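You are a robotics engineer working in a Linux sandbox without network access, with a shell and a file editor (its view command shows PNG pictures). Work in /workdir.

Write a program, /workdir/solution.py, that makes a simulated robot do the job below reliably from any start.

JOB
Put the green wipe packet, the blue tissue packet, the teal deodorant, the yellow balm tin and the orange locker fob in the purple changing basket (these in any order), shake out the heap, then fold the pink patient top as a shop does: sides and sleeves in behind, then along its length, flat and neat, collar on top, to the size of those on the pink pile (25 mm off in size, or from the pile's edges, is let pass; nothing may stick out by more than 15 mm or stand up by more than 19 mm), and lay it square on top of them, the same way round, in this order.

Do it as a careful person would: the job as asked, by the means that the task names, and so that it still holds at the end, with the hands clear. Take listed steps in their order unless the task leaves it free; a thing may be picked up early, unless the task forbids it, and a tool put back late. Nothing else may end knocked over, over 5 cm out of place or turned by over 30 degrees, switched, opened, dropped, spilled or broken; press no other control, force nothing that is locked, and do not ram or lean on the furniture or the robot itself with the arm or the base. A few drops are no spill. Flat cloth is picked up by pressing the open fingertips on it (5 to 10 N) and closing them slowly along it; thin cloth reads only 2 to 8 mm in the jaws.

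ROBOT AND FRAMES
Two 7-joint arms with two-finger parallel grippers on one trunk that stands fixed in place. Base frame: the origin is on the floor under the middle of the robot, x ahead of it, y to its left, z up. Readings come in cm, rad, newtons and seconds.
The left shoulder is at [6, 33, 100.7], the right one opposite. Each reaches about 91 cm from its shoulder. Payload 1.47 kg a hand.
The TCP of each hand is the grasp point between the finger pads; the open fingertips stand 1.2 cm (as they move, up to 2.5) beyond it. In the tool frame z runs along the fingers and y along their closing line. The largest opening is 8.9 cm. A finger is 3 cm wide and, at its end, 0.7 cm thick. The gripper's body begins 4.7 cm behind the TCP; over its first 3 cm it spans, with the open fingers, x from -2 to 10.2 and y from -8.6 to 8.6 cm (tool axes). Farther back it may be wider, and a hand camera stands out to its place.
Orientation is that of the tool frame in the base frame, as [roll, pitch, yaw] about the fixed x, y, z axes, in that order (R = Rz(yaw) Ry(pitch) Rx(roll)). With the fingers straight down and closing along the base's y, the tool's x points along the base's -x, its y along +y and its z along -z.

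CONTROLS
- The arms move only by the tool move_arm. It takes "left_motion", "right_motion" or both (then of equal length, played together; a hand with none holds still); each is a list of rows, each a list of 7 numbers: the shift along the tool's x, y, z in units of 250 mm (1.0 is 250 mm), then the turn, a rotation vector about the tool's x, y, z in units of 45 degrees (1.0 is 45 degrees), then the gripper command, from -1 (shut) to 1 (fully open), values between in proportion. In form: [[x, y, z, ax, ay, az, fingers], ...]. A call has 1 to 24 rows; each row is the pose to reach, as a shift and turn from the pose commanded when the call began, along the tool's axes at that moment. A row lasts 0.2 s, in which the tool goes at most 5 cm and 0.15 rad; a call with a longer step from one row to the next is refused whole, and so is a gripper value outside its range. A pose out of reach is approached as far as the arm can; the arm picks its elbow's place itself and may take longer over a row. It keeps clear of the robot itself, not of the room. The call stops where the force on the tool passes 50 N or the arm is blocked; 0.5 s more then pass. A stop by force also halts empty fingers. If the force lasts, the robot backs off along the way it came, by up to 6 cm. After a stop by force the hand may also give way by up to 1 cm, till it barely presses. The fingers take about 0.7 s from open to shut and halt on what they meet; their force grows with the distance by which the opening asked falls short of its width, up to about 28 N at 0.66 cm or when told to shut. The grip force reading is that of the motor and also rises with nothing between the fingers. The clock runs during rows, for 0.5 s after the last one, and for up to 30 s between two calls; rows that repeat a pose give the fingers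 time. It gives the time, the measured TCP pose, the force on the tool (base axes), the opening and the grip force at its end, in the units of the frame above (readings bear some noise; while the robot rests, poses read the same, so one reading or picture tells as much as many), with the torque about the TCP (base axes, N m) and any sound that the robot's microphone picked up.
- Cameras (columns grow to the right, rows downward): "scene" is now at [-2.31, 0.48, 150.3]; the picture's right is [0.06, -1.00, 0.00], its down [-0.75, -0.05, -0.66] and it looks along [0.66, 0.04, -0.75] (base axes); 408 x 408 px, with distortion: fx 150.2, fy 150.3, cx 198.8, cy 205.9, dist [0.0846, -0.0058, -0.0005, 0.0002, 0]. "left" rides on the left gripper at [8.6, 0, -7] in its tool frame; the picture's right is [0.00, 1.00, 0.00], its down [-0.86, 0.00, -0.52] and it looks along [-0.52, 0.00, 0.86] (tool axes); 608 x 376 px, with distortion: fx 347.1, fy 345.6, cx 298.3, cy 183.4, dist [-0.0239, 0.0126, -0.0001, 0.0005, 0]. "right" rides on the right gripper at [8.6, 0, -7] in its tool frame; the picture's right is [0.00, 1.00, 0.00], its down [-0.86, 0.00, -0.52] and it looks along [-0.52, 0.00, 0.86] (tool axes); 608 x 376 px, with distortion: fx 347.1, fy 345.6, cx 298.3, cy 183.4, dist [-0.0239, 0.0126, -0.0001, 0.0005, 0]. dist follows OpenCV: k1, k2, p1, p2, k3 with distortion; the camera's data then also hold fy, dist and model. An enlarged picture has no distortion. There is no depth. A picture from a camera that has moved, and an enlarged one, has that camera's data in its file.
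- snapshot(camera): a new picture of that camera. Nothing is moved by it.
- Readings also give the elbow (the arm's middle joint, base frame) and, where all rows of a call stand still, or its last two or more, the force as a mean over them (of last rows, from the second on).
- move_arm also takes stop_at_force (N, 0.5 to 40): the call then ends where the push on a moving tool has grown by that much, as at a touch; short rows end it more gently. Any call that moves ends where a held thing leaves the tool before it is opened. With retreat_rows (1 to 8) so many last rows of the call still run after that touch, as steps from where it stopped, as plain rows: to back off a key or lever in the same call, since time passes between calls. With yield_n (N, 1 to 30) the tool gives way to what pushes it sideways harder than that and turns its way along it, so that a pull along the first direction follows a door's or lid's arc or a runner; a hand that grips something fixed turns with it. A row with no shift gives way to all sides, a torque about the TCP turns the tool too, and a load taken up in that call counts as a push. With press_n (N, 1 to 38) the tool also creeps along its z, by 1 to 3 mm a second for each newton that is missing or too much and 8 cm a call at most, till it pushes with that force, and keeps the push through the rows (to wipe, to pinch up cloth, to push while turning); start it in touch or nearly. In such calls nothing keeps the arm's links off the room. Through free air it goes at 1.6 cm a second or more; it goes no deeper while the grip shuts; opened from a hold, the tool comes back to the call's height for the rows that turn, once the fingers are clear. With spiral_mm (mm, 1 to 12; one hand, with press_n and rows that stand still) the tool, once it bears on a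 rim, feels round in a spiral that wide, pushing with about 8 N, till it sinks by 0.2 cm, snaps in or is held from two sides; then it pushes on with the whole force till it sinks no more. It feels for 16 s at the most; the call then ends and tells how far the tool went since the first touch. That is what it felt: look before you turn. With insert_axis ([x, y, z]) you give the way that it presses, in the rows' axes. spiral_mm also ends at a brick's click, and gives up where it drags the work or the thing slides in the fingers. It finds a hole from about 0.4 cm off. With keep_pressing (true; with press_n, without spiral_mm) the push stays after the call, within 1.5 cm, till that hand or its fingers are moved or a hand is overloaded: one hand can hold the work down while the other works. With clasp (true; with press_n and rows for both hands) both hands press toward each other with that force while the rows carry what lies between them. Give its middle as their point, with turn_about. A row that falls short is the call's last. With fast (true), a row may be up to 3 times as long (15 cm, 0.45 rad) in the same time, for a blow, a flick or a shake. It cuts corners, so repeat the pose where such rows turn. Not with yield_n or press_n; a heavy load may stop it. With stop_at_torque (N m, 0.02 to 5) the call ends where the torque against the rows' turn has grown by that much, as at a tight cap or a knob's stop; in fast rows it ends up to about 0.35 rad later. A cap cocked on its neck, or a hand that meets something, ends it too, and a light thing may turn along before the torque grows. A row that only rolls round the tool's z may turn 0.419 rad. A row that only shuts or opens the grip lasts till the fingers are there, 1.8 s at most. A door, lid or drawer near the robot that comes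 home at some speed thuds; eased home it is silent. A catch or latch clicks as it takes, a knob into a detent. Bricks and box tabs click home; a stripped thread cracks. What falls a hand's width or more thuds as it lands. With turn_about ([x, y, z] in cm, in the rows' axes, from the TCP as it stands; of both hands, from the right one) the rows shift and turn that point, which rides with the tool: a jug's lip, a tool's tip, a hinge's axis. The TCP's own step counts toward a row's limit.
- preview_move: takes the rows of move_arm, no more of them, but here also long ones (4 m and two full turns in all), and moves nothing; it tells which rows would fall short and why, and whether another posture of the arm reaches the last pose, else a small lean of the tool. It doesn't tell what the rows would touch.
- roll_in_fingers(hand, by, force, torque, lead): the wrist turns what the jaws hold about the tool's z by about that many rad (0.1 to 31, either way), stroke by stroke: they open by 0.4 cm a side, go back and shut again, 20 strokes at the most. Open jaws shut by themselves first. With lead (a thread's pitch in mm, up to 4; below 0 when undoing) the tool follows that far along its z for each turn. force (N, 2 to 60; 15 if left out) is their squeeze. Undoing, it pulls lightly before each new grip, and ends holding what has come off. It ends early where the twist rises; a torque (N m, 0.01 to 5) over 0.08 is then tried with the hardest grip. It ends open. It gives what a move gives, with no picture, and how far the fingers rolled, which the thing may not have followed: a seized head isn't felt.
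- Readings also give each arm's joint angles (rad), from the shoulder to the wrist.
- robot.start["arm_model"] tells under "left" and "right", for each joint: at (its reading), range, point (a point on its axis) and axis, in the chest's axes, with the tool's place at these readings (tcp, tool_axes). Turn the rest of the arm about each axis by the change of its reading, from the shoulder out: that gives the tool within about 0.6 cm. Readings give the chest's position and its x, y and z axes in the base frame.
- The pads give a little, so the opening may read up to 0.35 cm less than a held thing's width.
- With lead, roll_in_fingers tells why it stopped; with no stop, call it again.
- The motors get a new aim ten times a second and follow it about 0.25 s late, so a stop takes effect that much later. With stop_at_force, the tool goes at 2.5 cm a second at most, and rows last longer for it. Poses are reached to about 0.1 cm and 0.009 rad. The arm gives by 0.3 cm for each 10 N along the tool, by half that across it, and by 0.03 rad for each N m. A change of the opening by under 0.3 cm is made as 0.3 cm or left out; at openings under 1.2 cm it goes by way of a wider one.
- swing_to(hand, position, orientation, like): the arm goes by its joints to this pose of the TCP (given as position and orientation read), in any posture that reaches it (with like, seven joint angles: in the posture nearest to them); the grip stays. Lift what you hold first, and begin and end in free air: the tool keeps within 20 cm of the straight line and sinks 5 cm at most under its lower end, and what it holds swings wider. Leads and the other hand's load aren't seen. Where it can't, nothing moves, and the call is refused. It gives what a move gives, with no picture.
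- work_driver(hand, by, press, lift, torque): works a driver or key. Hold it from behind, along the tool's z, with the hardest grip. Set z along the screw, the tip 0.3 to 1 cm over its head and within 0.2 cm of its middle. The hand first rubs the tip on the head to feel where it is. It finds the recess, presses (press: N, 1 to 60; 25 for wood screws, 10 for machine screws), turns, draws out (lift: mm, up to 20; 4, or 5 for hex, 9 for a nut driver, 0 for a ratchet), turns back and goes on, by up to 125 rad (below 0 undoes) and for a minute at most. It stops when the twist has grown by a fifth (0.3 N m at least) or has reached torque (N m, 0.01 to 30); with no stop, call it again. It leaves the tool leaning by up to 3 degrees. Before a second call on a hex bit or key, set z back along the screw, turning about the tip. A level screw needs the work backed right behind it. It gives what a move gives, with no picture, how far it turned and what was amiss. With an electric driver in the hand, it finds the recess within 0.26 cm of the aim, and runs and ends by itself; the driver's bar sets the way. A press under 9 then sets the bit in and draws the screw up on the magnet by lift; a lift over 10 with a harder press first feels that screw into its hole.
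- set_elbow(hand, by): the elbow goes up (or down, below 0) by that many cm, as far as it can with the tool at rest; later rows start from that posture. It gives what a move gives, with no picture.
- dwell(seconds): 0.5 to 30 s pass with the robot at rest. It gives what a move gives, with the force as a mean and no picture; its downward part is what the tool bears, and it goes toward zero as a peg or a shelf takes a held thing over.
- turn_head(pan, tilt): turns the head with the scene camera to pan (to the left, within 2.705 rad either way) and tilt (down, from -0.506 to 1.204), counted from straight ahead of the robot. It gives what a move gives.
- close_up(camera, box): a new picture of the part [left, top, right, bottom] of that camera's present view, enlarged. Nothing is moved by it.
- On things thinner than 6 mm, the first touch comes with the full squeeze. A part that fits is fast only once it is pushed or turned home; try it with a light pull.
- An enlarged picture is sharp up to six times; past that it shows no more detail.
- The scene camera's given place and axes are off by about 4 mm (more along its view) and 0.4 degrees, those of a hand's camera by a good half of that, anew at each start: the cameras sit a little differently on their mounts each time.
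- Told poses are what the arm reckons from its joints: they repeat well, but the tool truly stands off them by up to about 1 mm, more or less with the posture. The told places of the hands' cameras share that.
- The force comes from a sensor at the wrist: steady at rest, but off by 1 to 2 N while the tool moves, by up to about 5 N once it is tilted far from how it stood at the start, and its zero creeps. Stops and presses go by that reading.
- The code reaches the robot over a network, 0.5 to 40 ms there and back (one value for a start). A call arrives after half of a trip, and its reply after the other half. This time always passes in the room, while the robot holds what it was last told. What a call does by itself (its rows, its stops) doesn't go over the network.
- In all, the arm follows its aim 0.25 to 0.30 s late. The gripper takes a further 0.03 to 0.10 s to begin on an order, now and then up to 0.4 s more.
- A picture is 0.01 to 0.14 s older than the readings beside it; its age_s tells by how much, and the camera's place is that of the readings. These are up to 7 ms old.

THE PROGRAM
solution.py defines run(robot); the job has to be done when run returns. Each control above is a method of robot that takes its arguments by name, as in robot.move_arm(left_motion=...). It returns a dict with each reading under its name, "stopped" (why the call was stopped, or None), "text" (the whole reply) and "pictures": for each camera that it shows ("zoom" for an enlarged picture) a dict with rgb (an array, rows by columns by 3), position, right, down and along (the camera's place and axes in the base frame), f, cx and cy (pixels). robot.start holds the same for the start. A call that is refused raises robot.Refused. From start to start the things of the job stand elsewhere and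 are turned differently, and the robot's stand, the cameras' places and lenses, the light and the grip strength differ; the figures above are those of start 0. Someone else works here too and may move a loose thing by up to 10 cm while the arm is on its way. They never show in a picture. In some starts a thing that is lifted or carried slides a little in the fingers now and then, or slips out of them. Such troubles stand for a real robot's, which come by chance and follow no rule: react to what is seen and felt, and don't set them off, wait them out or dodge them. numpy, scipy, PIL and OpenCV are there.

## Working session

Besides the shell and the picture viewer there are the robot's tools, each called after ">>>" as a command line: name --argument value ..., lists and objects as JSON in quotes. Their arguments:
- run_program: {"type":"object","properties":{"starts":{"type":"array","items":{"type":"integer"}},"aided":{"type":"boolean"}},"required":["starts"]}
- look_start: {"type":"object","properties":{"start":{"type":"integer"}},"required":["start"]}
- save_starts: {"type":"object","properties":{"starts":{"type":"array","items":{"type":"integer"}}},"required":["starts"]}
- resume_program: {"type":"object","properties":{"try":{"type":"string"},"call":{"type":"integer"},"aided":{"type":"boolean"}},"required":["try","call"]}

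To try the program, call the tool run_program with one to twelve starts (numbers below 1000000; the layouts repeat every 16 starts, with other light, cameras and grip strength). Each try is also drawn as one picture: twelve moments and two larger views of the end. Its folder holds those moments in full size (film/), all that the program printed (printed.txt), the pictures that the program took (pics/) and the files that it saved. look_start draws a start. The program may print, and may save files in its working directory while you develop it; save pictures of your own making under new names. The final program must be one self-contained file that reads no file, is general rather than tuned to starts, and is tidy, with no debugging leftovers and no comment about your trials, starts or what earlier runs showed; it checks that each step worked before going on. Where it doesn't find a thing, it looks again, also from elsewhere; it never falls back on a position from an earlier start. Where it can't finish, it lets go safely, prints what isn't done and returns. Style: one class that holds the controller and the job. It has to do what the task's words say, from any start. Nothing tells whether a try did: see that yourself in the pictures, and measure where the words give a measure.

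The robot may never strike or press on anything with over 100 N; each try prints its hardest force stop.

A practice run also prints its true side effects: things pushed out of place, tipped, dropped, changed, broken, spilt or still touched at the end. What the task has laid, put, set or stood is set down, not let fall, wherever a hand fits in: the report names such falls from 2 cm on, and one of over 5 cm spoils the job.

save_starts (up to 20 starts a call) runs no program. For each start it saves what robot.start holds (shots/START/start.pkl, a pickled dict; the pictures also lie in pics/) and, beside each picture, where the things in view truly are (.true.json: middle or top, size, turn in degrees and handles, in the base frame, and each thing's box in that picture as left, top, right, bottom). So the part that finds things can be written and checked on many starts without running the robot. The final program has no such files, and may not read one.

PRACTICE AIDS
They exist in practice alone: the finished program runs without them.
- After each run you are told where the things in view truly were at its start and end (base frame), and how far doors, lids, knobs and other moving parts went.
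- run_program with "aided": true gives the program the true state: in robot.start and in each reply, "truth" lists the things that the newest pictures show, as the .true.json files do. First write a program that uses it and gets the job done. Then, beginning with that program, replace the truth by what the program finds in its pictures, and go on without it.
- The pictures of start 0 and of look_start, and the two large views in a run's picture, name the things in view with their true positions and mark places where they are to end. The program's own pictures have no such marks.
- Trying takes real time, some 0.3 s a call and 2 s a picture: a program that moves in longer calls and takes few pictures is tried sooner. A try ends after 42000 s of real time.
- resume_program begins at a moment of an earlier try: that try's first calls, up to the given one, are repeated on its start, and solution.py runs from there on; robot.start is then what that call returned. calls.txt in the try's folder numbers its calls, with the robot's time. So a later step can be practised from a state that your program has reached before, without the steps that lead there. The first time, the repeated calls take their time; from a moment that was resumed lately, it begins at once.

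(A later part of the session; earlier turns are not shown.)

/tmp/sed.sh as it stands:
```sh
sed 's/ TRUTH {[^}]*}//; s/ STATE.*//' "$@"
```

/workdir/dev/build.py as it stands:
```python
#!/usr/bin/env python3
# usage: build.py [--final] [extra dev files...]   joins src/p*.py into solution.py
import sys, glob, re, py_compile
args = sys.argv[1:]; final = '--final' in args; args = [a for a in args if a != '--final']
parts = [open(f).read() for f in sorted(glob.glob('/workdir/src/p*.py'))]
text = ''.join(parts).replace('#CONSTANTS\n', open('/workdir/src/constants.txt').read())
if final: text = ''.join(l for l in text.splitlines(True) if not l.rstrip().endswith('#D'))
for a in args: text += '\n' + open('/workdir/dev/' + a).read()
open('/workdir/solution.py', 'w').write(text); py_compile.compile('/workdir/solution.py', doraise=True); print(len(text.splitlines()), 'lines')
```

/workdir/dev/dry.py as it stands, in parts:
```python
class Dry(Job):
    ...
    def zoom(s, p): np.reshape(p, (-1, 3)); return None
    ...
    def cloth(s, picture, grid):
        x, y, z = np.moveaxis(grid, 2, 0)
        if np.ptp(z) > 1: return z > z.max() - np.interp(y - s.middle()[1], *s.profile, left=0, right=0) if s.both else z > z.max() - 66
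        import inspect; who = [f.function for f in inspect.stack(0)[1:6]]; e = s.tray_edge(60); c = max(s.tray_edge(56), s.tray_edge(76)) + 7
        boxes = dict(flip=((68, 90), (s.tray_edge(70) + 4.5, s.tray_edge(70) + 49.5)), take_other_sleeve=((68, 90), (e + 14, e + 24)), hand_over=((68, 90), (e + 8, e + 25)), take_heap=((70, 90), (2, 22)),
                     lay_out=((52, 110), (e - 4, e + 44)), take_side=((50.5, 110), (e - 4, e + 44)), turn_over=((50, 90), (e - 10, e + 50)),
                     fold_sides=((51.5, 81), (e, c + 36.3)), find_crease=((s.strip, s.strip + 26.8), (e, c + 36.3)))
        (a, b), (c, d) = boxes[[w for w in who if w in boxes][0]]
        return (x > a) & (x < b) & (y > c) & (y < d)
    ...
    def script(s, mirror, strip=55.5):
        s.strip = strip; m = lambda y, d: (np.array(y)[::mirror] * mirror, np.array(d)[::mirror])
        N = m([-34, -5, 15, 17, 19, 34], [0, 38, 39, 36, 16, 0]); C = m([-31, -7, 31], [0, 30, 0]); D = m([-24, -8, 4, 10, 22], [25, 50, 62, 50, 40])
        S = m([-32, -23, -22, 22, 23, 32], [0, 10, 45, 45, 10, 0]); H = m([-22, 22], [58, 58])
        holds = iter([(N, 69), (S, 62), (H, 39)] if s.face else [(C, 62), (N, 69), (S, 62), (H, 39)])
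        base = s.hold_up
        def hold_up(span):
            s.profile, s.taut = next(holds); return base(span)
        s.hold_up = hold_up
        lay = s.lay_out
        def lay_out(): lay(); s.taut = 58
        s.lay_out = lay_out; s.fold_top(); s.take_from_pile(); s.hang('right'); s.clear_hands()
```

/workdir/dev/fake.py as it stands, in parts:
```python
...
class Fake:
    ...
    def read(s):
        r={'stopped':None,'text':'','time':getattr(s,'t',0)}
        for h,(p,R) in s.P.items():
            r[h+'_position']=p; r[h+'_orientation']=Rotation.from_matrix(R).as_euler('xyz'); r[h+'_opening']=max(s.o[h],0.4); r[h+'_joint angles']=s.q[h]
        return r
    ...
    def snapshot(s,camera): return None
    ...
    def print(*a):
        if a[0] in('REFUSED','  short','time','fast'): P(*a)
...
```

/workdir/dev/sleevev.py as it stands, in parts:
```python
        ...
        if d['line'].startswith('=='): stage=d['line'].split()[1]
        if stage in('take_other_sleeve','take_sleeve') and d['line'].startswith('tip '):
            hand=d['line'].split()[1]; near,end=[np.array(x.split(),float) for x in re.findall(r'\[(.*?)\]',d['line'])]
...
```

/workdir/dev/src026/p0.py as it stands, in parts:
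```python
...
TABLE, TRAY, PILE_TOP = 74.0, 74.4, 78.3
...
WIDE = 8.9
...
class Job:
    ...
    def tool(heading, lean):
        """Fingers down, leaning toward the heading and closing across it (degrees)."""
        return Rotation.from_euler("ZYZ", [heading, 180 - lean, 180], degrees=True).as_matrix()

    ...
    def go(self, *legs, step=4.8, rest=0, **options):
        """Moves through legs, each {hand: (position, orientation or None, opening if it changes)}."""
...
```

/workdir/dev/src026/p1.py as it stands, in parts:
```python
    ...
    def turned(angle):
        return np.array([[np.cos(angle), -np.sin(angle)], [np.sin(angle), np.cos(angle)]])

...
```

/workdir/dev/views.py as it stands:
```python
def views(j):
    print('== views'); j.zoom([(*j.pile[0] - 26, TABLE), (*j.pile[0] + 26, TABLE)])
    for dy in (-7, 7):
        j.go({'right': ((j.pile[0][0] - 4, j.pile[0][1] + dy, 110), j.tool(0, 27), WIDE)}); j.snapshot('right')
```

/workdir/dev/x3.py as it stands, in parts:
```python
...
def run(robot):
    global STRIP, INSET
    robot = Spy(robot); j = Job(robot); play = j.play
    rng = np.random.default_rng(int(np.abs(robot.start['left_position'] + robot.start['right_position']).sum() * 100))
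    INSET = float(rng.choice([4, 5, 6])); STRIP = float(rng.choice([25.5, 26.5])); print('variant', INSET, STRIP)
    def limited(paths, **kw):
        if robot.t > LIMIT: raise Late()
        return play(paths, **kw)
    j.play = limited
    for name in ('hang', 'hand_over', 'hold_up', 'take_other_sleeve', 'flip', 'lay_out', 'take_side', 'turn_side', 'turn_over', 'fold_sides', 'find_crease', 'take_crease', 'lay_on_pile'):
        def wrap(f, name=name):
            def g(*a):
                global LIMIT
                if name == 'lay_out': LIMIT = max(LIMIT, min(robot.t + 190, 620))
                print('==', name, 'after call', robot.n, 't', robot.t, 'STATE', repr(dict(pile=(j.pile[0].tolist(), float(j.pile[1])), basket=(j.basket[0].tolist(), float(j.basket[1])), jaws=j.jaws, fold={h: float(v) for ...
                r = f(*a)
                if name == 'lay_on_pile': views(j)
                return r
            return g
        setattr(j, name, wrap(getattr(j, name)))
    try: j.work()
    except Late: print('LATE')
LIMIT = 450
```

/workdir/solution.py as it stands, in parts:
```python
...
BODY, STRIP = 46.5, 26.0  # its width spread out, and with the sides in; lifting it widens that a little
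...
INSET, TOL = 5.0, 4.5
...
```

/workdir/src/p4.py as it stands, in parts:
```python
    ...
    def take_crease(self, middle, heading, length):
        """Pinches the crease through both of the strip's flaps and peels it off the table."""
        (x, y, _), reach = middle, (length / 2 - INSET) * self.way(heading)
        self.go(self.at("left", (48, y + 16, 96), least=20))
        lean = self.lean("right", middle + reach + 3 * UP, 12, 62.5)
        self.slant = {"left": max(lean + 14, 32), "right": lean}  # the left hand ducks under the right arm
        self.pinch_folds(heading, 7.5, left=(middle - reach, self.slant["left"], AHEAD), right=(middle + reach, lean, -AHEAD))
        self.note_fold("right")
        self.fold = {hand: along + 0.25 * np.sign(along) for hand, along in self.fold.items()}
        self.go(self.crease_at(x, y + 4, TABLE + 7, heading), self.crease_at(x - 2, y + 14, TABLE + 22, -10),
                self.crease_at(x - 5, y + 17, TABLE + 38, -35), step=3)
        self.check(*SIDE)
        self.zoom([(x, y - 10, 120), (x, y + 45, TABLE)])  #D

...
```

```bash
cd /workdir/dev; python3 - <<'EOF'
s=open('dry.py').read()
s=s.replace("take_other_sleeve=((68, 90), (e + 14, e + 24))","take_sleeve=((68, 90), (e + 10, e + 38))")
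s=s.replace("else [(C, 62), (N, 69), (S, 62), (H, 39)])","else [(C, 62), (Y, 66), (N, 69), (S, 62), (H, 39)])").replace("if s.face else","if s.face and mirror > 0 else")
s=s.replace("        holds = iter","        Y = m([-34, -8, 3, 10, 32, 33], [0, 33, 26, 33, 22, 0])\n        holds = iter")
s=s.replace("            s.profile, s.taut = next(holds); return base(span)","            s.profile, s.taut = next(holds); return base(span)")
open('dry.py','w').write(s)
open('views.py','w').write('''def views(j):
    print('== views'); j.zoom([(*j.pile[0] - 26, TABLE), (*j.pile[0] + 26, TABLE)])
    for dy in (-6, 6):
        j.go({'right': ((j.pile[0][0] - 13, j.pile[0][1] + dy, 112), j.tool(0, 36), WIDE)}); j.snapshot('right')
def spot(j, u, v, h, jaws=2.0):
    c, a = j.pile[:2]
    return {'right': ((*(c + j.turned(a) @ (u - 18, v)), PILE_TOP + 2.45 + h), j.tool(np.degrees(a), 0), jaws)}
def pats(j):
    print('== pats'); j.go(spot(j, 10, -12.6, 5.5))
    for group in ([(10, -12.6), (5.5, -12.3), (1.5, -12)], [(1.2, -6), (1.2, 0), (1.2, 6)], [(10, 12.6), (5.5, 12.3), (1.5, 12)]):
        j.go(*[spot(j, u, v, h) for u, v in group for h in (5.2, 2, 0.55, 0.55, 5.2)])
def brush(j):
    print('== brush')
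    for side in (-1, 1):
        j.go(spot(j, 8, 6 * side, 6, 0), *[leg for u, w in ((8, 8), (3, 1.5)) for leg in (spot(j, u, 7 * side, 5, 0), spot(j, u, 8 * side, 2, 0), spot(j, w, 15.5 * side, 1.8, 0), spot(j, w, 15.5 * side, 6, 0))], step=3)
def hard(j):
    print('== hard')
    for side in (-1, 1):
        j.go(spot(j, 1.5, 12 * side, 6), spot(j, 1.5, 12 * side, 1.0)); j.go(spot(j, 1.5, 12 * side, 1.0), rest=7, press_n=25); j.go(spot(j, 1.5, 12 * side, 6))
''')
s=open('x3.py').read()
s=s.replace("[4, 5, 6]","[6, 6.6]").replace("[25.5, 26.5]","[25.5, 26]").replace("'take_other_sleeve'","'take_sleeve'")
s=s.replace("if name == 'lay_on_pile': views(j)","""if name == 'lay_on_pile':
                    LIMIT = 9999; views(j)
                    for act in [(pats, hard, brush), (pats, brush), (brush, pats)][order]: act(j); views(j)""")
s=s.replace("; print('variant', INSET, STRIP)","; order = int(rng.integers(3)); print('variant', INSET, STRIP, order)")
s=s.replace("min(robot.t + 190, 620)","min(robot.t + 190, 600)").replace("LIMIT = 450","LIMIT = 420")
open('x3.py','w').write(s)
EOF
sed -i 's/self.slant = {"left": max(lean + 14, 32), "right": lean}/self.slant = {"left": max(lean + 18, 36), "right": lean}/' ../src/p4.py
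cat off.py | head -20; cd /workdir; python3 dev/build.py; cd dev; time python3 fake.py 2>&1 | cut -c1-250
```

```text
import sys, importlib.util, subprocess, json, glob, os, re, ast, pickle
sys.path.insert(0,'/workdir/dev')
from util import *
np.set_printoptions(precision=2,suppress=True,linewidth=220)
parts=''.join(open(f).read() for f in sorted(glob.glob('/workdir/src/p*.py'))).replace('#CONSTANTS\n', open('/workdir/src/constants.txt').read())
exec(compile(parts,'job','exec'))
def job():
    j=Job.__new__(Job); j.table_tint={}; j.head_error=np.eye(3); return j
def pic(j,f):
    cam='left' if 'left' in f else 'right' if 'right' in f else 'scene'
    return j.develop(loadpic(f),cam)
def layout(s):
    T={}
    for f in glob.glob(f'/workdir/shots/{s%16}/pics/*.true.json'):
        for t in json.load(open(f))['things']: T.setdefault(t['name'],t)
    return T
993 lines
(72, -30, -3) False
fast ['lay_out', 'lay_out'] 13
fast ['lay_on_pile', 'fold_top'] 8
time 281.59999999999985 {'take_heap': 1.5, 'pinch': 68.4, 'hang': 18.4, 'shake': 34.1, 'hand_over': 8.1, 'grip': 1.4, 'hold_up': 17.5, 'part': 30.1, 'take_sleeve': 17.5, 'flip': 6.8, 'lay_out': 5.5, 'take_side': 6.3, 'look_at_cloth': 6.6, 'turn_side'
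(74, -18, 9) True
fast ['lay_out', 'lay_out'] 13
  short ['lay_on_pile', 'fold_top'] left 0.5 [ 70.89  -8.47 116.9 ] [ 3.05 -0.82 -2.06  1.   -0.35  0.84 -0.93]
fast ['lay_on_pile', 'fold_top'] 8
  short ['lay_on_pile', 'fold_top'] left 3.2 [ 56.47 -10.75  82.2 ] [ 3.05 -0.84 -2.41  2.02 -0.23 -0.27 -1.02]
  short ['lay_on_pile', 'fold_top'] left 2.4 [ 56.47 -10.75  82.2 ] [ 3.05 -0.85 -2.37  2.03 -0.11 -0.26 -1.13]
time 199.29999999999998 {'take_heap': 1.5, 'pinch': 50.9, 'hang': 12.8, 'shake': 21.7, 'hand_over': 5.4, 'grip': 0.7, 'hold_up': 10.7, 'part': 18.2, 'take_sleeve': 8.0, 'flip': 7.0, 'lay_out': 5.5, 'take_side': 6.3, 'look_at_cloth': 5.1, 'turn_side':
(74, -29, -10) True
fast ['lay_out', 'lay_out'] 13
fast ['lay_on_pile', 'fold_top'] 8
time 255.89999999999986 {'take_heap': 1.5, 'pinch': 63.1, 'hang': 18.2, 'shake': 31.0, 'hand_over': 8.1, 'grip': 1.4, 'hold_up': 17.7, 'part': 28.0, 'take_sleeve': 17.1, 'flip': 6.8, 'lay_out': 5.7, 'take_side': 6.3, 'look_at_cloth': 5.3, 'turn_side'
(75, -23, 12) False
fast ['lay_out', 'lay_out'] 13
fast ['lay_on_pile', 'fold_top'] 8
time 281.4999999999999 {'take_heap': 1.5, 'pinch': 69.4, 'hang': 18.2, 'shake': 34.1, 'hand_over': 8.1, 'grip': 1.4, 'hold_up': 17.7, 'part': 29.4, 'take_sleeve': 17.3, 'flip': 7.0, 'lay_out': 5.5, 'take_side': 6.3, 'look_at_cloth': 6.4, 'turn_side':
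real	0m6.362s
user	0m6.477s
sys	0m0.072s
```

```bash
cd /workdir; sed -i 's/j.pile\[0\]\[0\] - 13, j.pile\[0\]\[1\] + dy, 112/j.pile[0][0] - 15, j.pile[0][1] + dy, 116/' dev/views.py; for s in 301 304 306 307 308 309; do sh /tmp/sed.sh runs/026_start$s/log.txt | awk '/== lay_on_pile/,/== views/' | grep move_arm | sed -n '3p' | cut -c1-240; done; python3 - <<'EOF'
import pickle
S=pickle.load(open('/workdir/shots/0/start.pkl','rb'))
print([j['range'] for j in (S['arm_model']['left']['joints'] if 'joints' in S['arm_model']['left'] else S['arm_model']['left'])] if True else 0)
EOF
python3 dev/build.py dbg.py views.py x3.py; rm -rf dev/src027; cp -r src dev/src027
```

```text
#220 9287s move_arm t 393.5 late 0.8 | l [ 57.1 -20.9  82.2] F [ 1.8 -0.4  3.4] o 0.64 j [ 0.7  0.8  0.2  1.6  0.1  0.1 -0.9] | r [ 58.7 -40.2  82.1] F [0.  0.7 0.6] o 0.84 j [ 0.2  0.3 -0.4  2.3 -0.2  0.2  1.6] 
#207 8982s move_arm t 384.7 late 0.4 | l [ 58.1 -21.7  82.2] F [ 0.5 -2.1  1.8] o 0.84 j [ 0.6  0.9  0.2  1.5  0.2  0.2 -1.2] | r [ 57.4 -39.6  82.4] F [0.3 0.7 1.9] o 0.56 j [ 0.3  0.2 -0.4  2.4 -0.4  0.2  1.9] 
#217 8515s move_arm t 368.3 late 0.1 | l [ 53.8 -16.4  82.1] F [ 0.8 -0.8  2.1] o 0.72 j [ 0.5  0.7  0.3  1.9  0.   0.  -1. ] | r [ 54.  -33.1  82.4] F [-0.2  0.   2.2] o 0.64 j [ 0.4  0.1 -0.4  2.5 -0.6  0.3  2.2] 
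#205 8526s move_arm t 364.4 late 0.1 | l [ 55.5 -13.2  82.4] F [ 0.  -0.8  2.9] o 0.68 j [ 0.3  0.7  0.5  1.9  0.2  0.1 -1.3] | r [ 54.4 -31.1  82.5] F [-1.1  1.3  2.4] o 0.68 j [ 0.4  0.2 -0.4  2.4 -0.7  0.3  2.3] 
#252 9728s move_arm t 464.6 late 0.1 | l [ 55.2 -18.2  82.2] F [ 1.1 -2.2  1.5] o 0.77 j [ 0.6  0.7  0.3  1.8 -0.1  0.  -0.8] | r [ 56.4 -34.5  82.4] F [-0.1  1.6  0.7] o 0.61 j [ 0.4  0.2 -0.4  2.4 -0.7  0.3  2.1] 
#204 8971s move_arm t 370.3 late 0.9 | l [ 59.4 -18.7  82.6] F [ 2.2 -0.7  3.8] o 0.72 j [ 0.4  0.9  0.4  1.6 -0.   0.2 -1.1] | r [ 58.1 -35.6  82.4] F [0.5 1.1 2.3] o 0.65 j [ 0.4  0.3 -0.4  2.3 -0.5  0.3  2.1] 
1067 lines
Traceback (most recent call last):
  File "<stdin>", line 3, in <module>
TypeError: string indices must be integers, not 'str'
```

>>> run_program --starts '[400,401,402,406,407,408,409,410,411,412,414,415]' --aided true

```text
start 400: the program ran to its end; ended at 469 s after 260 calls; force stops 0; side effects: none; picture: runs/027_start400/film.png
truly, at the start (base frame, cm): green wipe packet middle [56.7, 31.9, 75.4], turned -4.0 degrees; cubicle basket top [66.6, 53.0, 74.4], turned -111.0 degrees; blue tissue packet middle [56.2, 24.5, 75.5], turned -4.0 degrees; teal deodorant middle [55.7, 17.5, 77.5], turned -94.0 degrees; yellow balm tin middle [55.3, 11.1, 75.5], turned -94.0 degrees; orange locker fob middle [54.8, 4.7, 75.2], turned -94.0 degrees; pink patient top middle [80.2, 14.3, 78.4], its own corners (two of the hem, then the upper outer ends) [[70.8, 13.4, 74.4], [81.2, 16.1, 74.2], [72.1, 1.7, 75.2], [73.3, 20.2, 74.1]], the middle of its top edge [91.1, 11.1, 74.5], 12% lying open; toiletries tray middle [55.8, 18.5, 74.4], turned -94.0 degrees; folded pink top middle [74.2, -31.4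, 77.3], turned -91.0 degrees
truly, at the end (base frame, cm): green wipe packet middle [67.8, 47.9, 75.4], turned -21.0 degrees; cubicle basket top [66.6, 53.0, 74.4], turned -111.0 degrees; blue tissue packet middle [70.7, 56.2, 75.5], turned -20.0 degrees; teal deodorant middle [64.4, 59.9, 77.5], turned -114.0 degrees; yellow balm tin middle [60.9, 49.3, 75.5], turned -113.0 degrees; orange locker fob middle [62.8, 54.2, 75.2], turned -110.0 degrees; pink patient top middle [70.9, -32.0, 79.6], its own corners (two of the hem, then the upper outer ends) [[84.2, -23.7, 78.5], [83.0, -38.2, 79.0], [82.7, -31.0, 80.0], [77.4, -31.9, 79.5]], the middle of its top edge [90.1, -33.6, 78.5], 30% lying open; purple changing basket middle [66.6, 53.0, 76.5], turned -111.0 degrees
truly, parts that move: disinfectant spray trigger turns from 0 (shut) to 22 (open) degrees: -0 at the start, -0 to -0 on the way, -0 at the end

start 401: the program ran to its end; ended at 524 s after 270 calls; force stops 0; side effects: patient top is still touched; picture: runs/027_start401/film.png
truly, at the start (base frame, cm): green wipe packet middle [55.1, 42.6, 75.4], turned 0.0 degrees; cubicle basket top [64.2, 63.2, 74.4], turned -84.0 degrees; blue tissue packet middle [55.1, 35.1, 75.5], turned 0.0 degrees; teal deodorant middle [55.0, 28.1, 77.5], turned -90.0 degrees; yellow balm tin middle [55.0, 21.7, 75.5], turned -90.0 degrees; orange locker fob middle [54.9, 15.3, 75.2], turned -90.0 degrees; pink patient top middle [81.8, 19.8, 78.4], its own corners (two of the hem, then the upper outer ends) [[91.2, 20.6, 74.4], [80.8, 17.9, 74.2], [89.9, 32.3, 75.2], [88.7, 13.8, 74.1]], the middle of its top edge [70.9, 22.9, 74.5], 12% lying open; toiletries tray middle [55.0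, 29.1, 74.4], turned -90.0 degrees; folded pink top middle [72.1, -18.6, 77.3], turned -81.0 degrees; folded pink top middle [72.8, -19.0, 75.4], turned -84.0 degrees; linen tray middle [73.0, -18.9, 74.4], turned -82.0 degrees
truly, at the end (base frame, cm): green wipe packet middle [67.6, 59.2, 75.4], turned 6.0 degrees; cubicle basket top [64.2, 63.2, 74.4], turned -84.0 degrees; blue tissue packet middle [66.5, 68.0, 75.5], turned 6.0 degrees; teal deodorant middle [59.2, 68.3, 77.5], turned -85.0 degrees; yellow balm tin middle [60.7, 57.3, 75.5], turned -85.0 degrees; orange locker fob middle [60.2, 62.6, 75.2], turned -84.0 degrees; pink patient top middle [85.1, 13.0, 76.7], its own corners (two of the hem, then the upper outer ends) [[82.2, -19.4, 78.6], [85.0, -15.8, 83.0], [76.5, 24.7, 75.5], [73.5, 23.6, 74.3]], the middle of its top edge [88.0, 35.5, 77.6], 34% lying open; folded pink top middle [72.1, -18.5, 77.3], turned -81.0 degrees; folded pink top middle [72.8, -19.0, 75.4], turned -83.0 degrees; linen tray middle [73.0, -18.9, 74.4], turned -82.0 degrees; toiletries tray middle [55.0, 29.2, 74.4], turned -90.0 degrees; purple changing basket middle [64.2, 63.2, 76.5], turned -84.0 degrees
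truly, parts that move: disinfectant spray trigger turns from 0 (shut) to 22 (open) degrees: -0 at the start, -0 to -0 on the way, -0 at the end

start 402: the program ran to its end; ended at 414 s after 233 calls; force stops 0; side effects: none; picture: runs/027_start402/film.png
truly, at the start (base frame, cm): green wipe packet middle [55.7, 38.7, 75.4], turned 2.0 degrees; cubicle basket top [62.0, 57.6, 74.4], turned -96.0 degrees; blue tissue packet middle [56.0, 31.2, 75.5], turned 2.0 degrees; teal deodorant middle [56.3, 24.2, 77.5], turned -88.0 degrees; yellow balm tin middle [56.6, 17.8, 75.5], turned -88.0 degrees; orange locker fob middle [56.8, 11.4, 75.2], turned -88.0 degrees; pink patient top middle [80.2, 19.3, 78.4], its own corners (two of the hem, then the upper outer ends) [[70.8, 18.4, 74.4], [81.2, 21.1, 74.2], [72.1, 6.7, 75.2], [73.3, 25.2, 74.1]], the middle of its top edge [91.1, 16.1, 74.5], 12% lying open; toiletries tray middle [56.3, 25.2, 74.4], turned -88.0 degrees
truly, at the end (base frame, cm): green wipe packet middle [64.3, 53.2, 75.4], turned -5.0 degrees; cubicle basket top [62.0, 57.6, 74.4], turned -96.0 degrees; blue tissue packet middle [65.1, 62.0, 75.5], turned -5.0 degrees; teal deodorant middle [58.1, 64.0, 77.5], turned -85.0 degrees; yellow balm tin middle [57.5, 52.8, 75.5], turned -92.0 degrees; orange locker fob middle [57.8, 58.0, 75.2], turned -95.0 degrees; pink patient top middle [67.5, -24.5, 79.6], its own corners (two of the hem, then the upper outer ends) [[80.3, -16.8, 78.7], [81.5, -33.0, 78.8], [77.5, -21.8, 79.9], [75.7, -26.5, 78.9]], the middle of its top edge [86.8, -25.5, 78.5], 30% lying open; purple changing basket middle [62.0, 57.6, 76.5], turned -96.0 degrees
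truly, parts that move: disinfectant spray trigger turns from 0 (shut) to 22 (open) degrees: -0 at the start, -0 to -0 on the way, -0 at the end

start 406: the program ran to its end; ended at 423 s after 238 calls; force stops 0; side effects: patient top is still touched; picture: runs/027_start406/film.png
truly, at the start (base frame, cm): green wipe packet middle [59.4, 33.0, 75.4], turned -9.0 degrees; cubicle basket top [60.1, 53.4, 74.4], turned -90.0 degrees; blue tissue packet middle [58.3, 25.6, 75.5], turned -9.0 degrees; teal deodorant middle [57.2, 18.7, 77.5], turned -99.0 degrees; yellow balm tin middle [56.2, 12.4, 75.5], turned -99.0 degrees; orange locker fob middle [55.2, 6.0, 75.2], turned -99.0 degrees; pink patient top middle [80.2, 14.3, 78.4], its own corners (two of the hem, then the upper outer ends) [[70.8, 13.4, 74.4], [81.2, 16.1, 74.2], [72.1, 1.7, 75.2], [73.3, 20.2, 74.1]], the middle of its top edge [91.1, 11.1, 74.5], 12% lying open; toiletries tray middle [57.3, 19.7, 74.4], turned -99.0 degrees; purple changing basket middle [60.1, 53.4, 76.5], turned -90.0 degrees; folded pink top middle [71.6, -29.7, 77.3], turned -84.0 degrees; folded pink top middle [72.3, -30.2, 75.4], turned -86.0 degrees; linen tray middle [72.5, -30.0, 74.4], turned -85.0 degrees
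truly, at the end (base frame, cm): green wipe packet middle [63.1, 49.2, 75.4], turned 0.0 degrees; cubicle basket top [60.1, 53.4, 74.4], turned -90.0 degrees; blue tissue packet middle [62.9, 58.0, 75.5], turned 1.0 degrees; teal deodorant middle [55.4, 59.5, 77.5], turned -100.0 degrees; yellow balm tin middle [56.1, 48.2, 75.5], turned -100.0 degrees; orange locker fob middle [56.1, 53.3, 75.2], turned -90.0 degrees; pink patient top middle [85.9, 19.7, 77.0], its own corners (two of the hem, then the upper outer ends) [[74.5, 8.6, 74.9], [86.1, -5.4, 77.8], [69.8, 4.4, 74.4], [85.1, 45.9, 88.2]], the middle of its top edge [78.2, 39.5, 74.2], 36% lying open; purple changing basket middle [60.1, 53.4, 76.5], turned -90.0 degrees; folded pink top middle [71.6, -29.7, 77.3], turned -83.0 degrees; linen tray middle [72.5, -30.0, 74.4], turned -85.0 degrees; folded pink top middle [72.3, -30.2, 75.4], turned -86.0 degrees; toiletries tray middle [57.3, 19.7, 74.4], turned -99.0 degrees; sponge middle [94.0, 82.0, 82.0]

start 407: the program ran to its end; ended at 425 s after 237 calls; force stops 0; side effects: none; picture: runs/027_start407/film.png
truly, at the start (base frame, cm): green wipe packet middle [59.3, 32.5, 75.4], turned -7.0 degrees; cubicle basket top [67.9, 52.1, 74.4], turned -94.0 degrees; blue tissue packet middle [58.4, 25.0, 75.5], turned -7.0 degrees; teal deodorant middle [57.5, 18.1, 77.5], turned -97.0 degrees; yellow balm tin middle [56.7, 11.8, 75.5], turned -97.0 degrees; orange locker fob middle [55.9, 5.4, 75.2], turned -97.0 degrees; pink patient top middle [81.8, 9.8, 78.4], its own corners (two of the hem, then the upper outer ends) [[91.2, 10.6, 74.4], [80.8, 7.9, 74.2], [89.9, 22.3, 75.2], [88.7, 3.8, 74.1]], the middle of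 its top edge [70.9, 12.9, 74.5], 12% lying open; toiletries tray middle [57.6, 19.1, 74.4], turned -97.0 degrees; folded pink top middle [74.4, -29.7, 77.3], turned -92.0 degrees
truly, at the end (base frame, cm): green wipe packet middle [70.3, 47.6, 75.4], turned -5.0 degrees; cubicle basket top [67.9, 52.1, 74.4], turned -94.0 degrees; blue tissue packet middle [71.2, 56.3, 75.5], turned -5.0 degrees; teal deodorant middle [64.1, 58.2, 77.5], turned -103.0 degrees; yellow balm tin middle [63.2, 47.0, 75.5], turned -102.0 degrees; orange locker fob middle [64.1, 52.2, 75.2], turned -95.0 degrees; pink patient top middle [84.7, 14.1, 75.6], its own corners (two of the hem, then the upper outer ends) [[69.8, -8.4, 74.2], [72.1, 33.9, 74.2], [87.5, 43.9, 75.2], [84.7, -12.5, 75.8]], the middle of its top edge [88.9, 16.8, 74.6], 39% lying open; purple changing basket middle [67.9, 52.1, 76.5], turned -94.0 degrees; folded pink top middle [74.4, -29.7, 77.3], turned -92.0 degrees; folded pink top middle [75.0, -30.3, 75.4], turned -95.0 degrees; linen tray middle [75.2, -30.2, 74.4], turned -94.0 degrees; toiletries tray middle [57.6, 19.1, 74.4], turned -97.0 degrees
truly, parts that move: disinfectant spray trigger turns from 0 (shut) to 22 (open) degrees: -0 at the start, -0 to -0 on the way, -0 at the end

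start 408: the program ran to its end; ended at 480 s after 263 calls; force stops 0; side effects: none; picture: runs/027_start408/film.png
truly, at the start (base frame, cm): green wipe packet middle [57.2, 31.8, 75.4], turned -2.0 degrees; cubicle basket top [59.0, 48.3, 74.4], turned -91.0 degrees; blue tissue packet middle [56.9, 24.3, 75.5], turned -2.0 degrees; teal deodorant middle [56.6, 17.3, 77.5], turned -92.0 degrees; yellow balm tin middle [56.3, 10.9, 75.5], turned -92.0 degrees; orange locker fob middle [56.1, 4.5, 75.2], turned -92.0 degrees; pink patient top middle [80.2, 14.3, 78.4], its own corners (two of the hem, then the upper outer ends) [[70.8, 13.4, 74.4], [81.2, 16.1, 74.2], [72.1, 1.7, 75.2], [73.3, 20.2, 74.1]], the middle of its top edge [91.1, 11.1, 74.5], 12% lying open; toiletries tray middle [56.7, 18.3, 74.4], turned -92.0 degrees; folded pink top middle [72.1, -30.8, 77.3], turned -90.0 degrees; folded pink top middle [72.7, -31.4, 75.4], turned -92.0 degrees; linen tray middle [72.9, -31.2, 74.4], turned -91.0 degrees; purple changing basket middle [59.0, 48.3, 76.5], turned -91.0 degrees
truly, at the end (base frame, cm): green wipe packet middle [61.8, 44.0, 75.4], turned 0.0 degrees; cubicle basket top [59.0, 48.3, 74.4], turned -91.0 degrees; blue tissue packet middle [61.7, 52.8, 75.5], turned 0.0 degrees; teal deodorant middle [54.3, 54.1, 77.5], turned -92.0 degrees; yellow balm tin middle [55.0, 43.0, 75.5], turned -93.0 degrees; orange locker fob middle [55.0, 48.2, 75.2], turned -90.0 degrees; pink patient top middle [86.8, 11.8, 75.8], its own corners (two of the hem, then the upper outer ends) [[68.4, -10.1, 74.2], [71.8, 35.6, 74.3], [82.9, 38.5, 74.7], [83.5, -8.3, 75.7]], the middle of its top edge [84.5, 13.5, 74.6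], 38% lying open; purple changing basket middle [59.0, 48.3, 76.5], turned -91.0 degrees; folded pink top middle [72.1, -30.8, 77.3], turned -90.0 degrees; folded pink top middle [72.7, -31.4, 75.4], turned -92.0 degrees; linen tray middle [72.9, -31.2, 74.4], turned -91.0 degrees; toiletries tray middle [56.6, 18.3, 74.4], turned -92.0 degrees

start 409: the program ran to its end; ended at 458 s after 253 calls; force stops 0; side effects: patient top is still touched; picture: runs/027_start409/film.png
truly, at the start (base frame, cm): green wipe packet middle [56.3, 33.7, 75.4], turned -4.0 degrees; cubicle basket top [64.9, 53.2, 74.4], turned -61.0 degrees; blue tissue packet middle [55.9, 26.2, 75.5], turned -4.0 degrees; teal deodorant middle [55.4, 19.2, 77.5], turned -94.0 degrees; yellow balm tin middle [55.0, 12.8, 75.5], turned -94.0 degrees; orange locker fob middle [54.6, 6.4, 75.2], turned -94.0 degrees; pink patient top middle [80.2, 14.3, 78.4], its own corners (two of the hem, then the upper outer ends) [[70.8, 13.4, 74.4], [81.2, 16.1, 74.2], [72.1, 1.7, 75.2], [73.3, 20.2, 74.1]], the middle of its top edge [91.1, 11.1, 74.5], 12% lying open; toiletries tray middle [55.5, 20.2, 74.4], turned -94.0 degrees
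truly, at the end (base frame, cm): green wipe packet middle [69.6, 50.9, 75.4], turned 31.0 degrees; cubicle basket top [64.9, 53.2, 74.4], turned -61.0 degrees; blue tissue packet middle [65.2, 58.4, 75.5], turned 30.0 degrees; teal deodorant middle [58.3, 56.1, 77.5], turned -64.0 degrees; yellow balm tin middle [64.3, 46.6, 75.5], turned -64.0 degrees; orange locker fob middle [61.7, 51.0, 75.2], turned -60.0 degrees; pink patient top middle [84.5, 8.1, 76.2], its own corners (two of the hem, then the upper outer ends) [[84.3, -28.0, 85.5], [72.7, -9.5, 74.2], [86.8, 24.9, 77.1], [70.1, 10.8, 74.1]], the middle of its top edge [88.3, 23.5, 79.8], 33% lying open; folded pink top middle [72.4, -30.3, 77.3], turned -92.0 degrees; toiletries tray middle [55.5, 20.2, 74.4], turned -94.0 degrees; folded pink top middle [73.0, -30.9, 75.4], turned -95.0 degrees; linen tray middle [73.2, -30.8, 74.4], turned -93.0 degrees; purple changing basket middle [64.9, 53.2, 76.5], turned -61.0 degrees; blue jar lid middle [72.7, 0.5, 35.4], turned -90.0 degrees; core pot tray middle [81.5, 22.5, 34.1], turned -90.0 degrees

start 410: the program ran to its end; ended at 574 s after 306 calls; force stops 0; side effects: none; picture: runs/027_start410/film.png
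truly, at the start (base frame, cm): green wipe packet middle [58.5, 44.1, 75.4], turned 0.0 degrees; cubicle basket top [68.2, 61.7, 74.4], turned -99.0 degrees; blue tissue packet middle [58.5, 36.6, 75.5], turned 0.0 degrees; teal deodorant middle [58.5, 29.6, 77.5], turned -90.0 degrees; yellow balm tin middle [58.5, 23.2, 75.5], turned -90.0 degrees; orange locker fob middle [58.5, 16.8, 75.2], turned -90.0 degrees; pink patient top middle [80.2, 24.3, 78.4], its own corners (two of the hem, then the upper outer ends) [[70.8, 23.4, 74.4], [81.2, 26.1, 74.2], [72.1, 11.7, 75.2], [73.3, 30.2, 74.1]], the middle of its top edge [91.1, 21.1, 74.5], 12% lying open; toiletries tray middle [58.5, 30.6, 74.4], turned -90.0 degrees
truly, at the end (base frame, cm): green wipe packet middle [70.4, 57.0, 75.4], turned -9.0 degrees; cubicle basket top [68.2, 61.7, 74.4], turned -99.0 degrees; blue tissue packet middle [71.7, 65.5, 75.5], turned -8.0 degrees; teal deodorant middle [64.7, 68.2, 77.5], turned -99.0 degrees; yellow balm tin middle [63.6, 57.0, 75.5], turned -99.0 degrees; orange locker fob middle [64.3, 62.1, 75.2], turned -99.0 degrees; pink patient top middle [68.1, -21.8, 79.5], its own corners (two of the hem, then the upper outer ends) [[79.9, -13.0, 79.4], [79.5, -29.0, 78.5], [79.3, -19.8, 78.7], [76.0, -17.8, 79.0]], the middle of its top edge [87.2, -22.6, 78.5], 29% lying open; purple changing basket middle [68.2, 61.7, 76.5], turned -99.0 degrees
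truly, parts that move: disinfectant spray trigger turns from 0 (shut) to 22 (open) degrees: -0 at the start, -0 to -0 on the way, -0 at the end

start 411: the program ran to its end; ended at 583 s after 294 calls; force stops 0; side effects: patient top is still touched; picture: runs/027_start411/film.png
truly, at the start (base frame, cm): green wipe packet middle [54.7, 37.1, 75.4], turned 0.0 degrees; cubicle basket top [60.2, 58.8, 74.4], turned -96.0 degrees; blue tissue packet middle [54.7, 29.6, 75.5], turned 0.0 degrees; teal deodorant middle [54.8, 22.6, 77.5], turned -90.0 degrees; yellow balm tin middle [54.8, 16.2, 75.5], turned -90.0 degrees; orange locker fob middle [54.8, 9.8, 75.2], turned -90.0 degrees; pink patient top middle [80.2, 19.3, 78.4], its own corners (two of the hem, then the upper outer ends) [[70.8, 18.4, 74.4], [81.2, 21.1, 74.2], [72.1, 6.7, 75.2], [73.3, 25.2, 74.1]], the middle of its top edge [91.1, 16.1, 74.5], 12% lying open; toiletries tray middle [54.8, 23.6, 74.4], turned -90.0 degrees; purple changing basket middle [60.2, 58.8, 76.5], turned -96.0 degrees; folded pink top middle [74.9, -23.5, 77.3], turned -78.0 degrees; folded pink top middle [75.6, -23.9, 75.4], turned -81.0 degrees; linen tray middle [75.8, -23.8, 74.4], turned -79.0 degrees
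truly, at the end (base frame, cm): green wipe packet middle [62.8, 53.8, 75.4], turned -6.0 degrees; cubicle basket top [60.2, 58.8, 74.4], turned -96.0 degrees; blue tissue packet middle [63.8, 62.4, 75.5], turned -5.0 degrees; teal deodorant middle [56.3, 64.5, 77.5], turned -96.0 degrees; yellow balm tin middle [55.9, 53.3, 75.5], turned -92.0 degrees; orange locker fob middle [56.4, 58.5, 75.2], turned -96.0 degrees; pink patient top middle [66.4, 3.8, 110.8], its own corners (two of the hem, then the upper outer ends) [[67.9, 8.8, 97.7], [59.3, -3.2, 75.1], [66.4, 1.5, 83.6], [63.7, 5.7, 145.2]], the middle of its top edge [70.2, 9.8, 115.3], 9% lying open

start 412: the program ran to its end; ended at 23 s after 22 calls; force stops 0; side effects: none; picture: runs/027_start412/film.png
truly, at the start (base frame, cm): green wipe packet middle [57.3, 32.1, 75.4], turned 0.0 degrees; cubicle basket top [65.9, 52.0, 74.4], turned -114.0 degrees; blue tissue packet middle [57.3, 24.6, 75.5], turned 0.0 degrees; teal deodorant middle [57.2, 17.6, 77.5], turned -90.0 degrees; yellow balm tin middle [57.2, 11.2, 75.5], turned -90.0 degrees; orange locker fob middle [57.2, 4.8, 75.2], turned -90.0 degrees; pink patient top middle [80.2, 14.3, 78.4], its own corners (two of the hem, then the upper outer ends) [[70.8, 13.4, 74.4], [81.2, 16.1, 74.2], [72.1, 1.7, 75.2], [73.3, 20.2, 74.1]], the middle of its top edge [91.1, 11.1, 74.5], 12% lying open; toiletries tray middle [57.2, 18.6, 74.4], turned -90.0 degrees; purple changing basket middle [65.9, 52.0, 76.5], turned -114.0 degrees
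truly, at the end (base frame, cm): green wipe packet middle [57.3, 32.1, 75.4], turned 0.0 degrees; cubicle basket top [65.9, 52.0, 74.4], turned -114.0 degrees; blue tissue packet middle [57.3, 24.6, 75.5], turned 0.0 degrees; teal deodorant middle [57.2, 17.6, 77.5], turned -90.0 degrees; yellow balm tin middle [57.2, 11.2, 75.5], turned -90.0 degrees; orange locker fob middle [57.2, 4.8, 75.2], turned -90.0 degrees; pink patient top middle [80.2, 14.3, 78.4], its own corners (two of the hem, then the upper outer ends) [[70.8, 13.4, 74.4], [81.2, 16.1, 74.2], [72.1, 1.7, 75.2], [73.3, 20.2, 74.1]], the middle of its top edge [91.1, 11.1, 74.5], 12% lying open; purple changing basket middle [65.9, 52.0, 76.5], turned -114.0 degrees

start 414: the program ran to its end; ended at 421 s after 231 calls; force stops 0; side effects: patient top is still touched; picture: runs/027_start414/film.png
truly, at the start (base frame, cm): green wipe packet middle [57.9, 41.5, 75.4], turned -3.0 degrees; cubicle basket top [63.6, 62.0, 74.4], turned -95.0 degrees; blue tissue packet middle [57.5, 34.1, 75.5], turned -3.0 degrees; teal deodorant middle [57.1, 27.1, 77.5], turned -93.0 degrees; yellow balm tin middle [56.8, 20.7, 75.5], turned -93.0 degrees; orange locker fob middle [56.4, 14.3, 75.2], turned -93.0 degrees; pink patient top middle [81.8, 19.8, 78.4], its own corners (two of the hem, then the upper outer ends) [[91.2, 20.6, 74.4], [80.8, 17.9, 74.2], [89.9, 32.3, 75.2], [88.7, 13.8, 74.1]], the middle of its top edge [70.9, 22.9, 74.5], 12% lying open; folded pink top middle [74.4, -18.3, 77.3], turned -81.0 degrees; folded pink top middle [75.1, -18.7, 75.4], turned -83.0 degrees; toiletries tray middle [57.2, 28.1, 74.4], turned -93.0 degrees; linen tray middle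 [75.3, -18.6, 74.4], turned -82.0 degrees
truly, at the end (base frame, cm): green wipe packet middle [66.1, 57.5, 75.4], turned -5.0 degrees; cubicle basket top [63.6, 62.0, 74.4], turned -95.0 degrees; blue tissue packet middle [66.8, 66.3, 75.5], turned -5.0 degrees; teal deodorant middle [59.6, 68.2, 77.5], turned -99.0 degrees; yellow balm tin middle [59.2, 57.0, 75.5], turned -98.0 degrees; orange locker fob middle [59.7, 62.3, 75.2], turned -95.0 degrees; pink patient top middle [65.5, 23.2, 123.2], its own corners (two of the hem, then the upper outer ends) [[65.3, 2.2, 127.6], [62.3, -1.3, 131.3], [70.3, 12.9, 95.7], [62.6, 50.6, 138.6]], the middle of its top edge [62.7, 38.3, 105.5], 14% lying open

start 415: the program ran to its end; ended at 560 s after 305 calls; force stops 0; side effects: none; picture: runs/027_start415/film.png
truly, at the start (base frame, cm): green wipe packet middle [56.2, 37.9, 75.4], turned -1.0 degrees; cubicle basket top [64.9, 58.5, 74.4], turned -81.0 degrees; blue tissue packet middle [56.1, 30.4, 75.5], turned -1.0 degrees; teal deodorant middle [56.0, 23.4, 77.5], turned -91.0 degrees; yellow balm tin middle [55.9, 17.0, 75.5], turned -91.0 degrees; orange locker fob middle [55.8, 10.6, 75.2], turned -91.0 degrees; pink patient top middle [81.8, 14.8, 78.4], its own corners (two of the hem, then the upper outer ends) [[91.2, 15.6, 74.4], [80.8, 12.9, 74.2], [89.9, 27.3, 75.2], [88.7, 8.8, 74.1]], the middle of its top edge [70.9, 17.9, 74.5], 12% lying open; toiletries tray middle [56.0, 24.4, 74.4], turned -91.0 degrees; purple changing basket middle [64.9, 58.5, 76.5], turned -81.0 degrees
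truly, at the end (base frame, cm): green wipe packet middle [68.7, 54.2, 75.4], turned 10.0 degrees; cubicle basket top [64.9, 58.4, 74.4], turned -81.0 degrees; blue tissue packet middle [67.1, 62.8, 75.5], turned 10.0 degrees; teal deodorant middle [59.6, 62.9, 77.5], turned -81.0 degrees; yellow balm tin middle [62.0, 51.9, 75.5], turned -80.0 degrees; orange locker fob middle [61.2, 57.1, 75.2], turned -80.0 degrees; pink patient top middle [68.8, -23.5, 79.6], its own corners (two of the hem, then the upper outer ends) [[80.5, -19.0, 79.4], [81.8, -32.6, 79.2], [78.7, -24.4, 80.4], [77.3, -23.6, 79.5]], the middle of its top edge [87.8, -21.6, 78.5], 29% lying open; purple changing basket middle [64.9, 58.4, 76.5], turned -81.0 degrees
truly, parts that move: disinfectant spray trigger turns from 0 (shut) to 22 (open) degrees: -0 at the start, -0 to -0 on the way, -0 at the end
```

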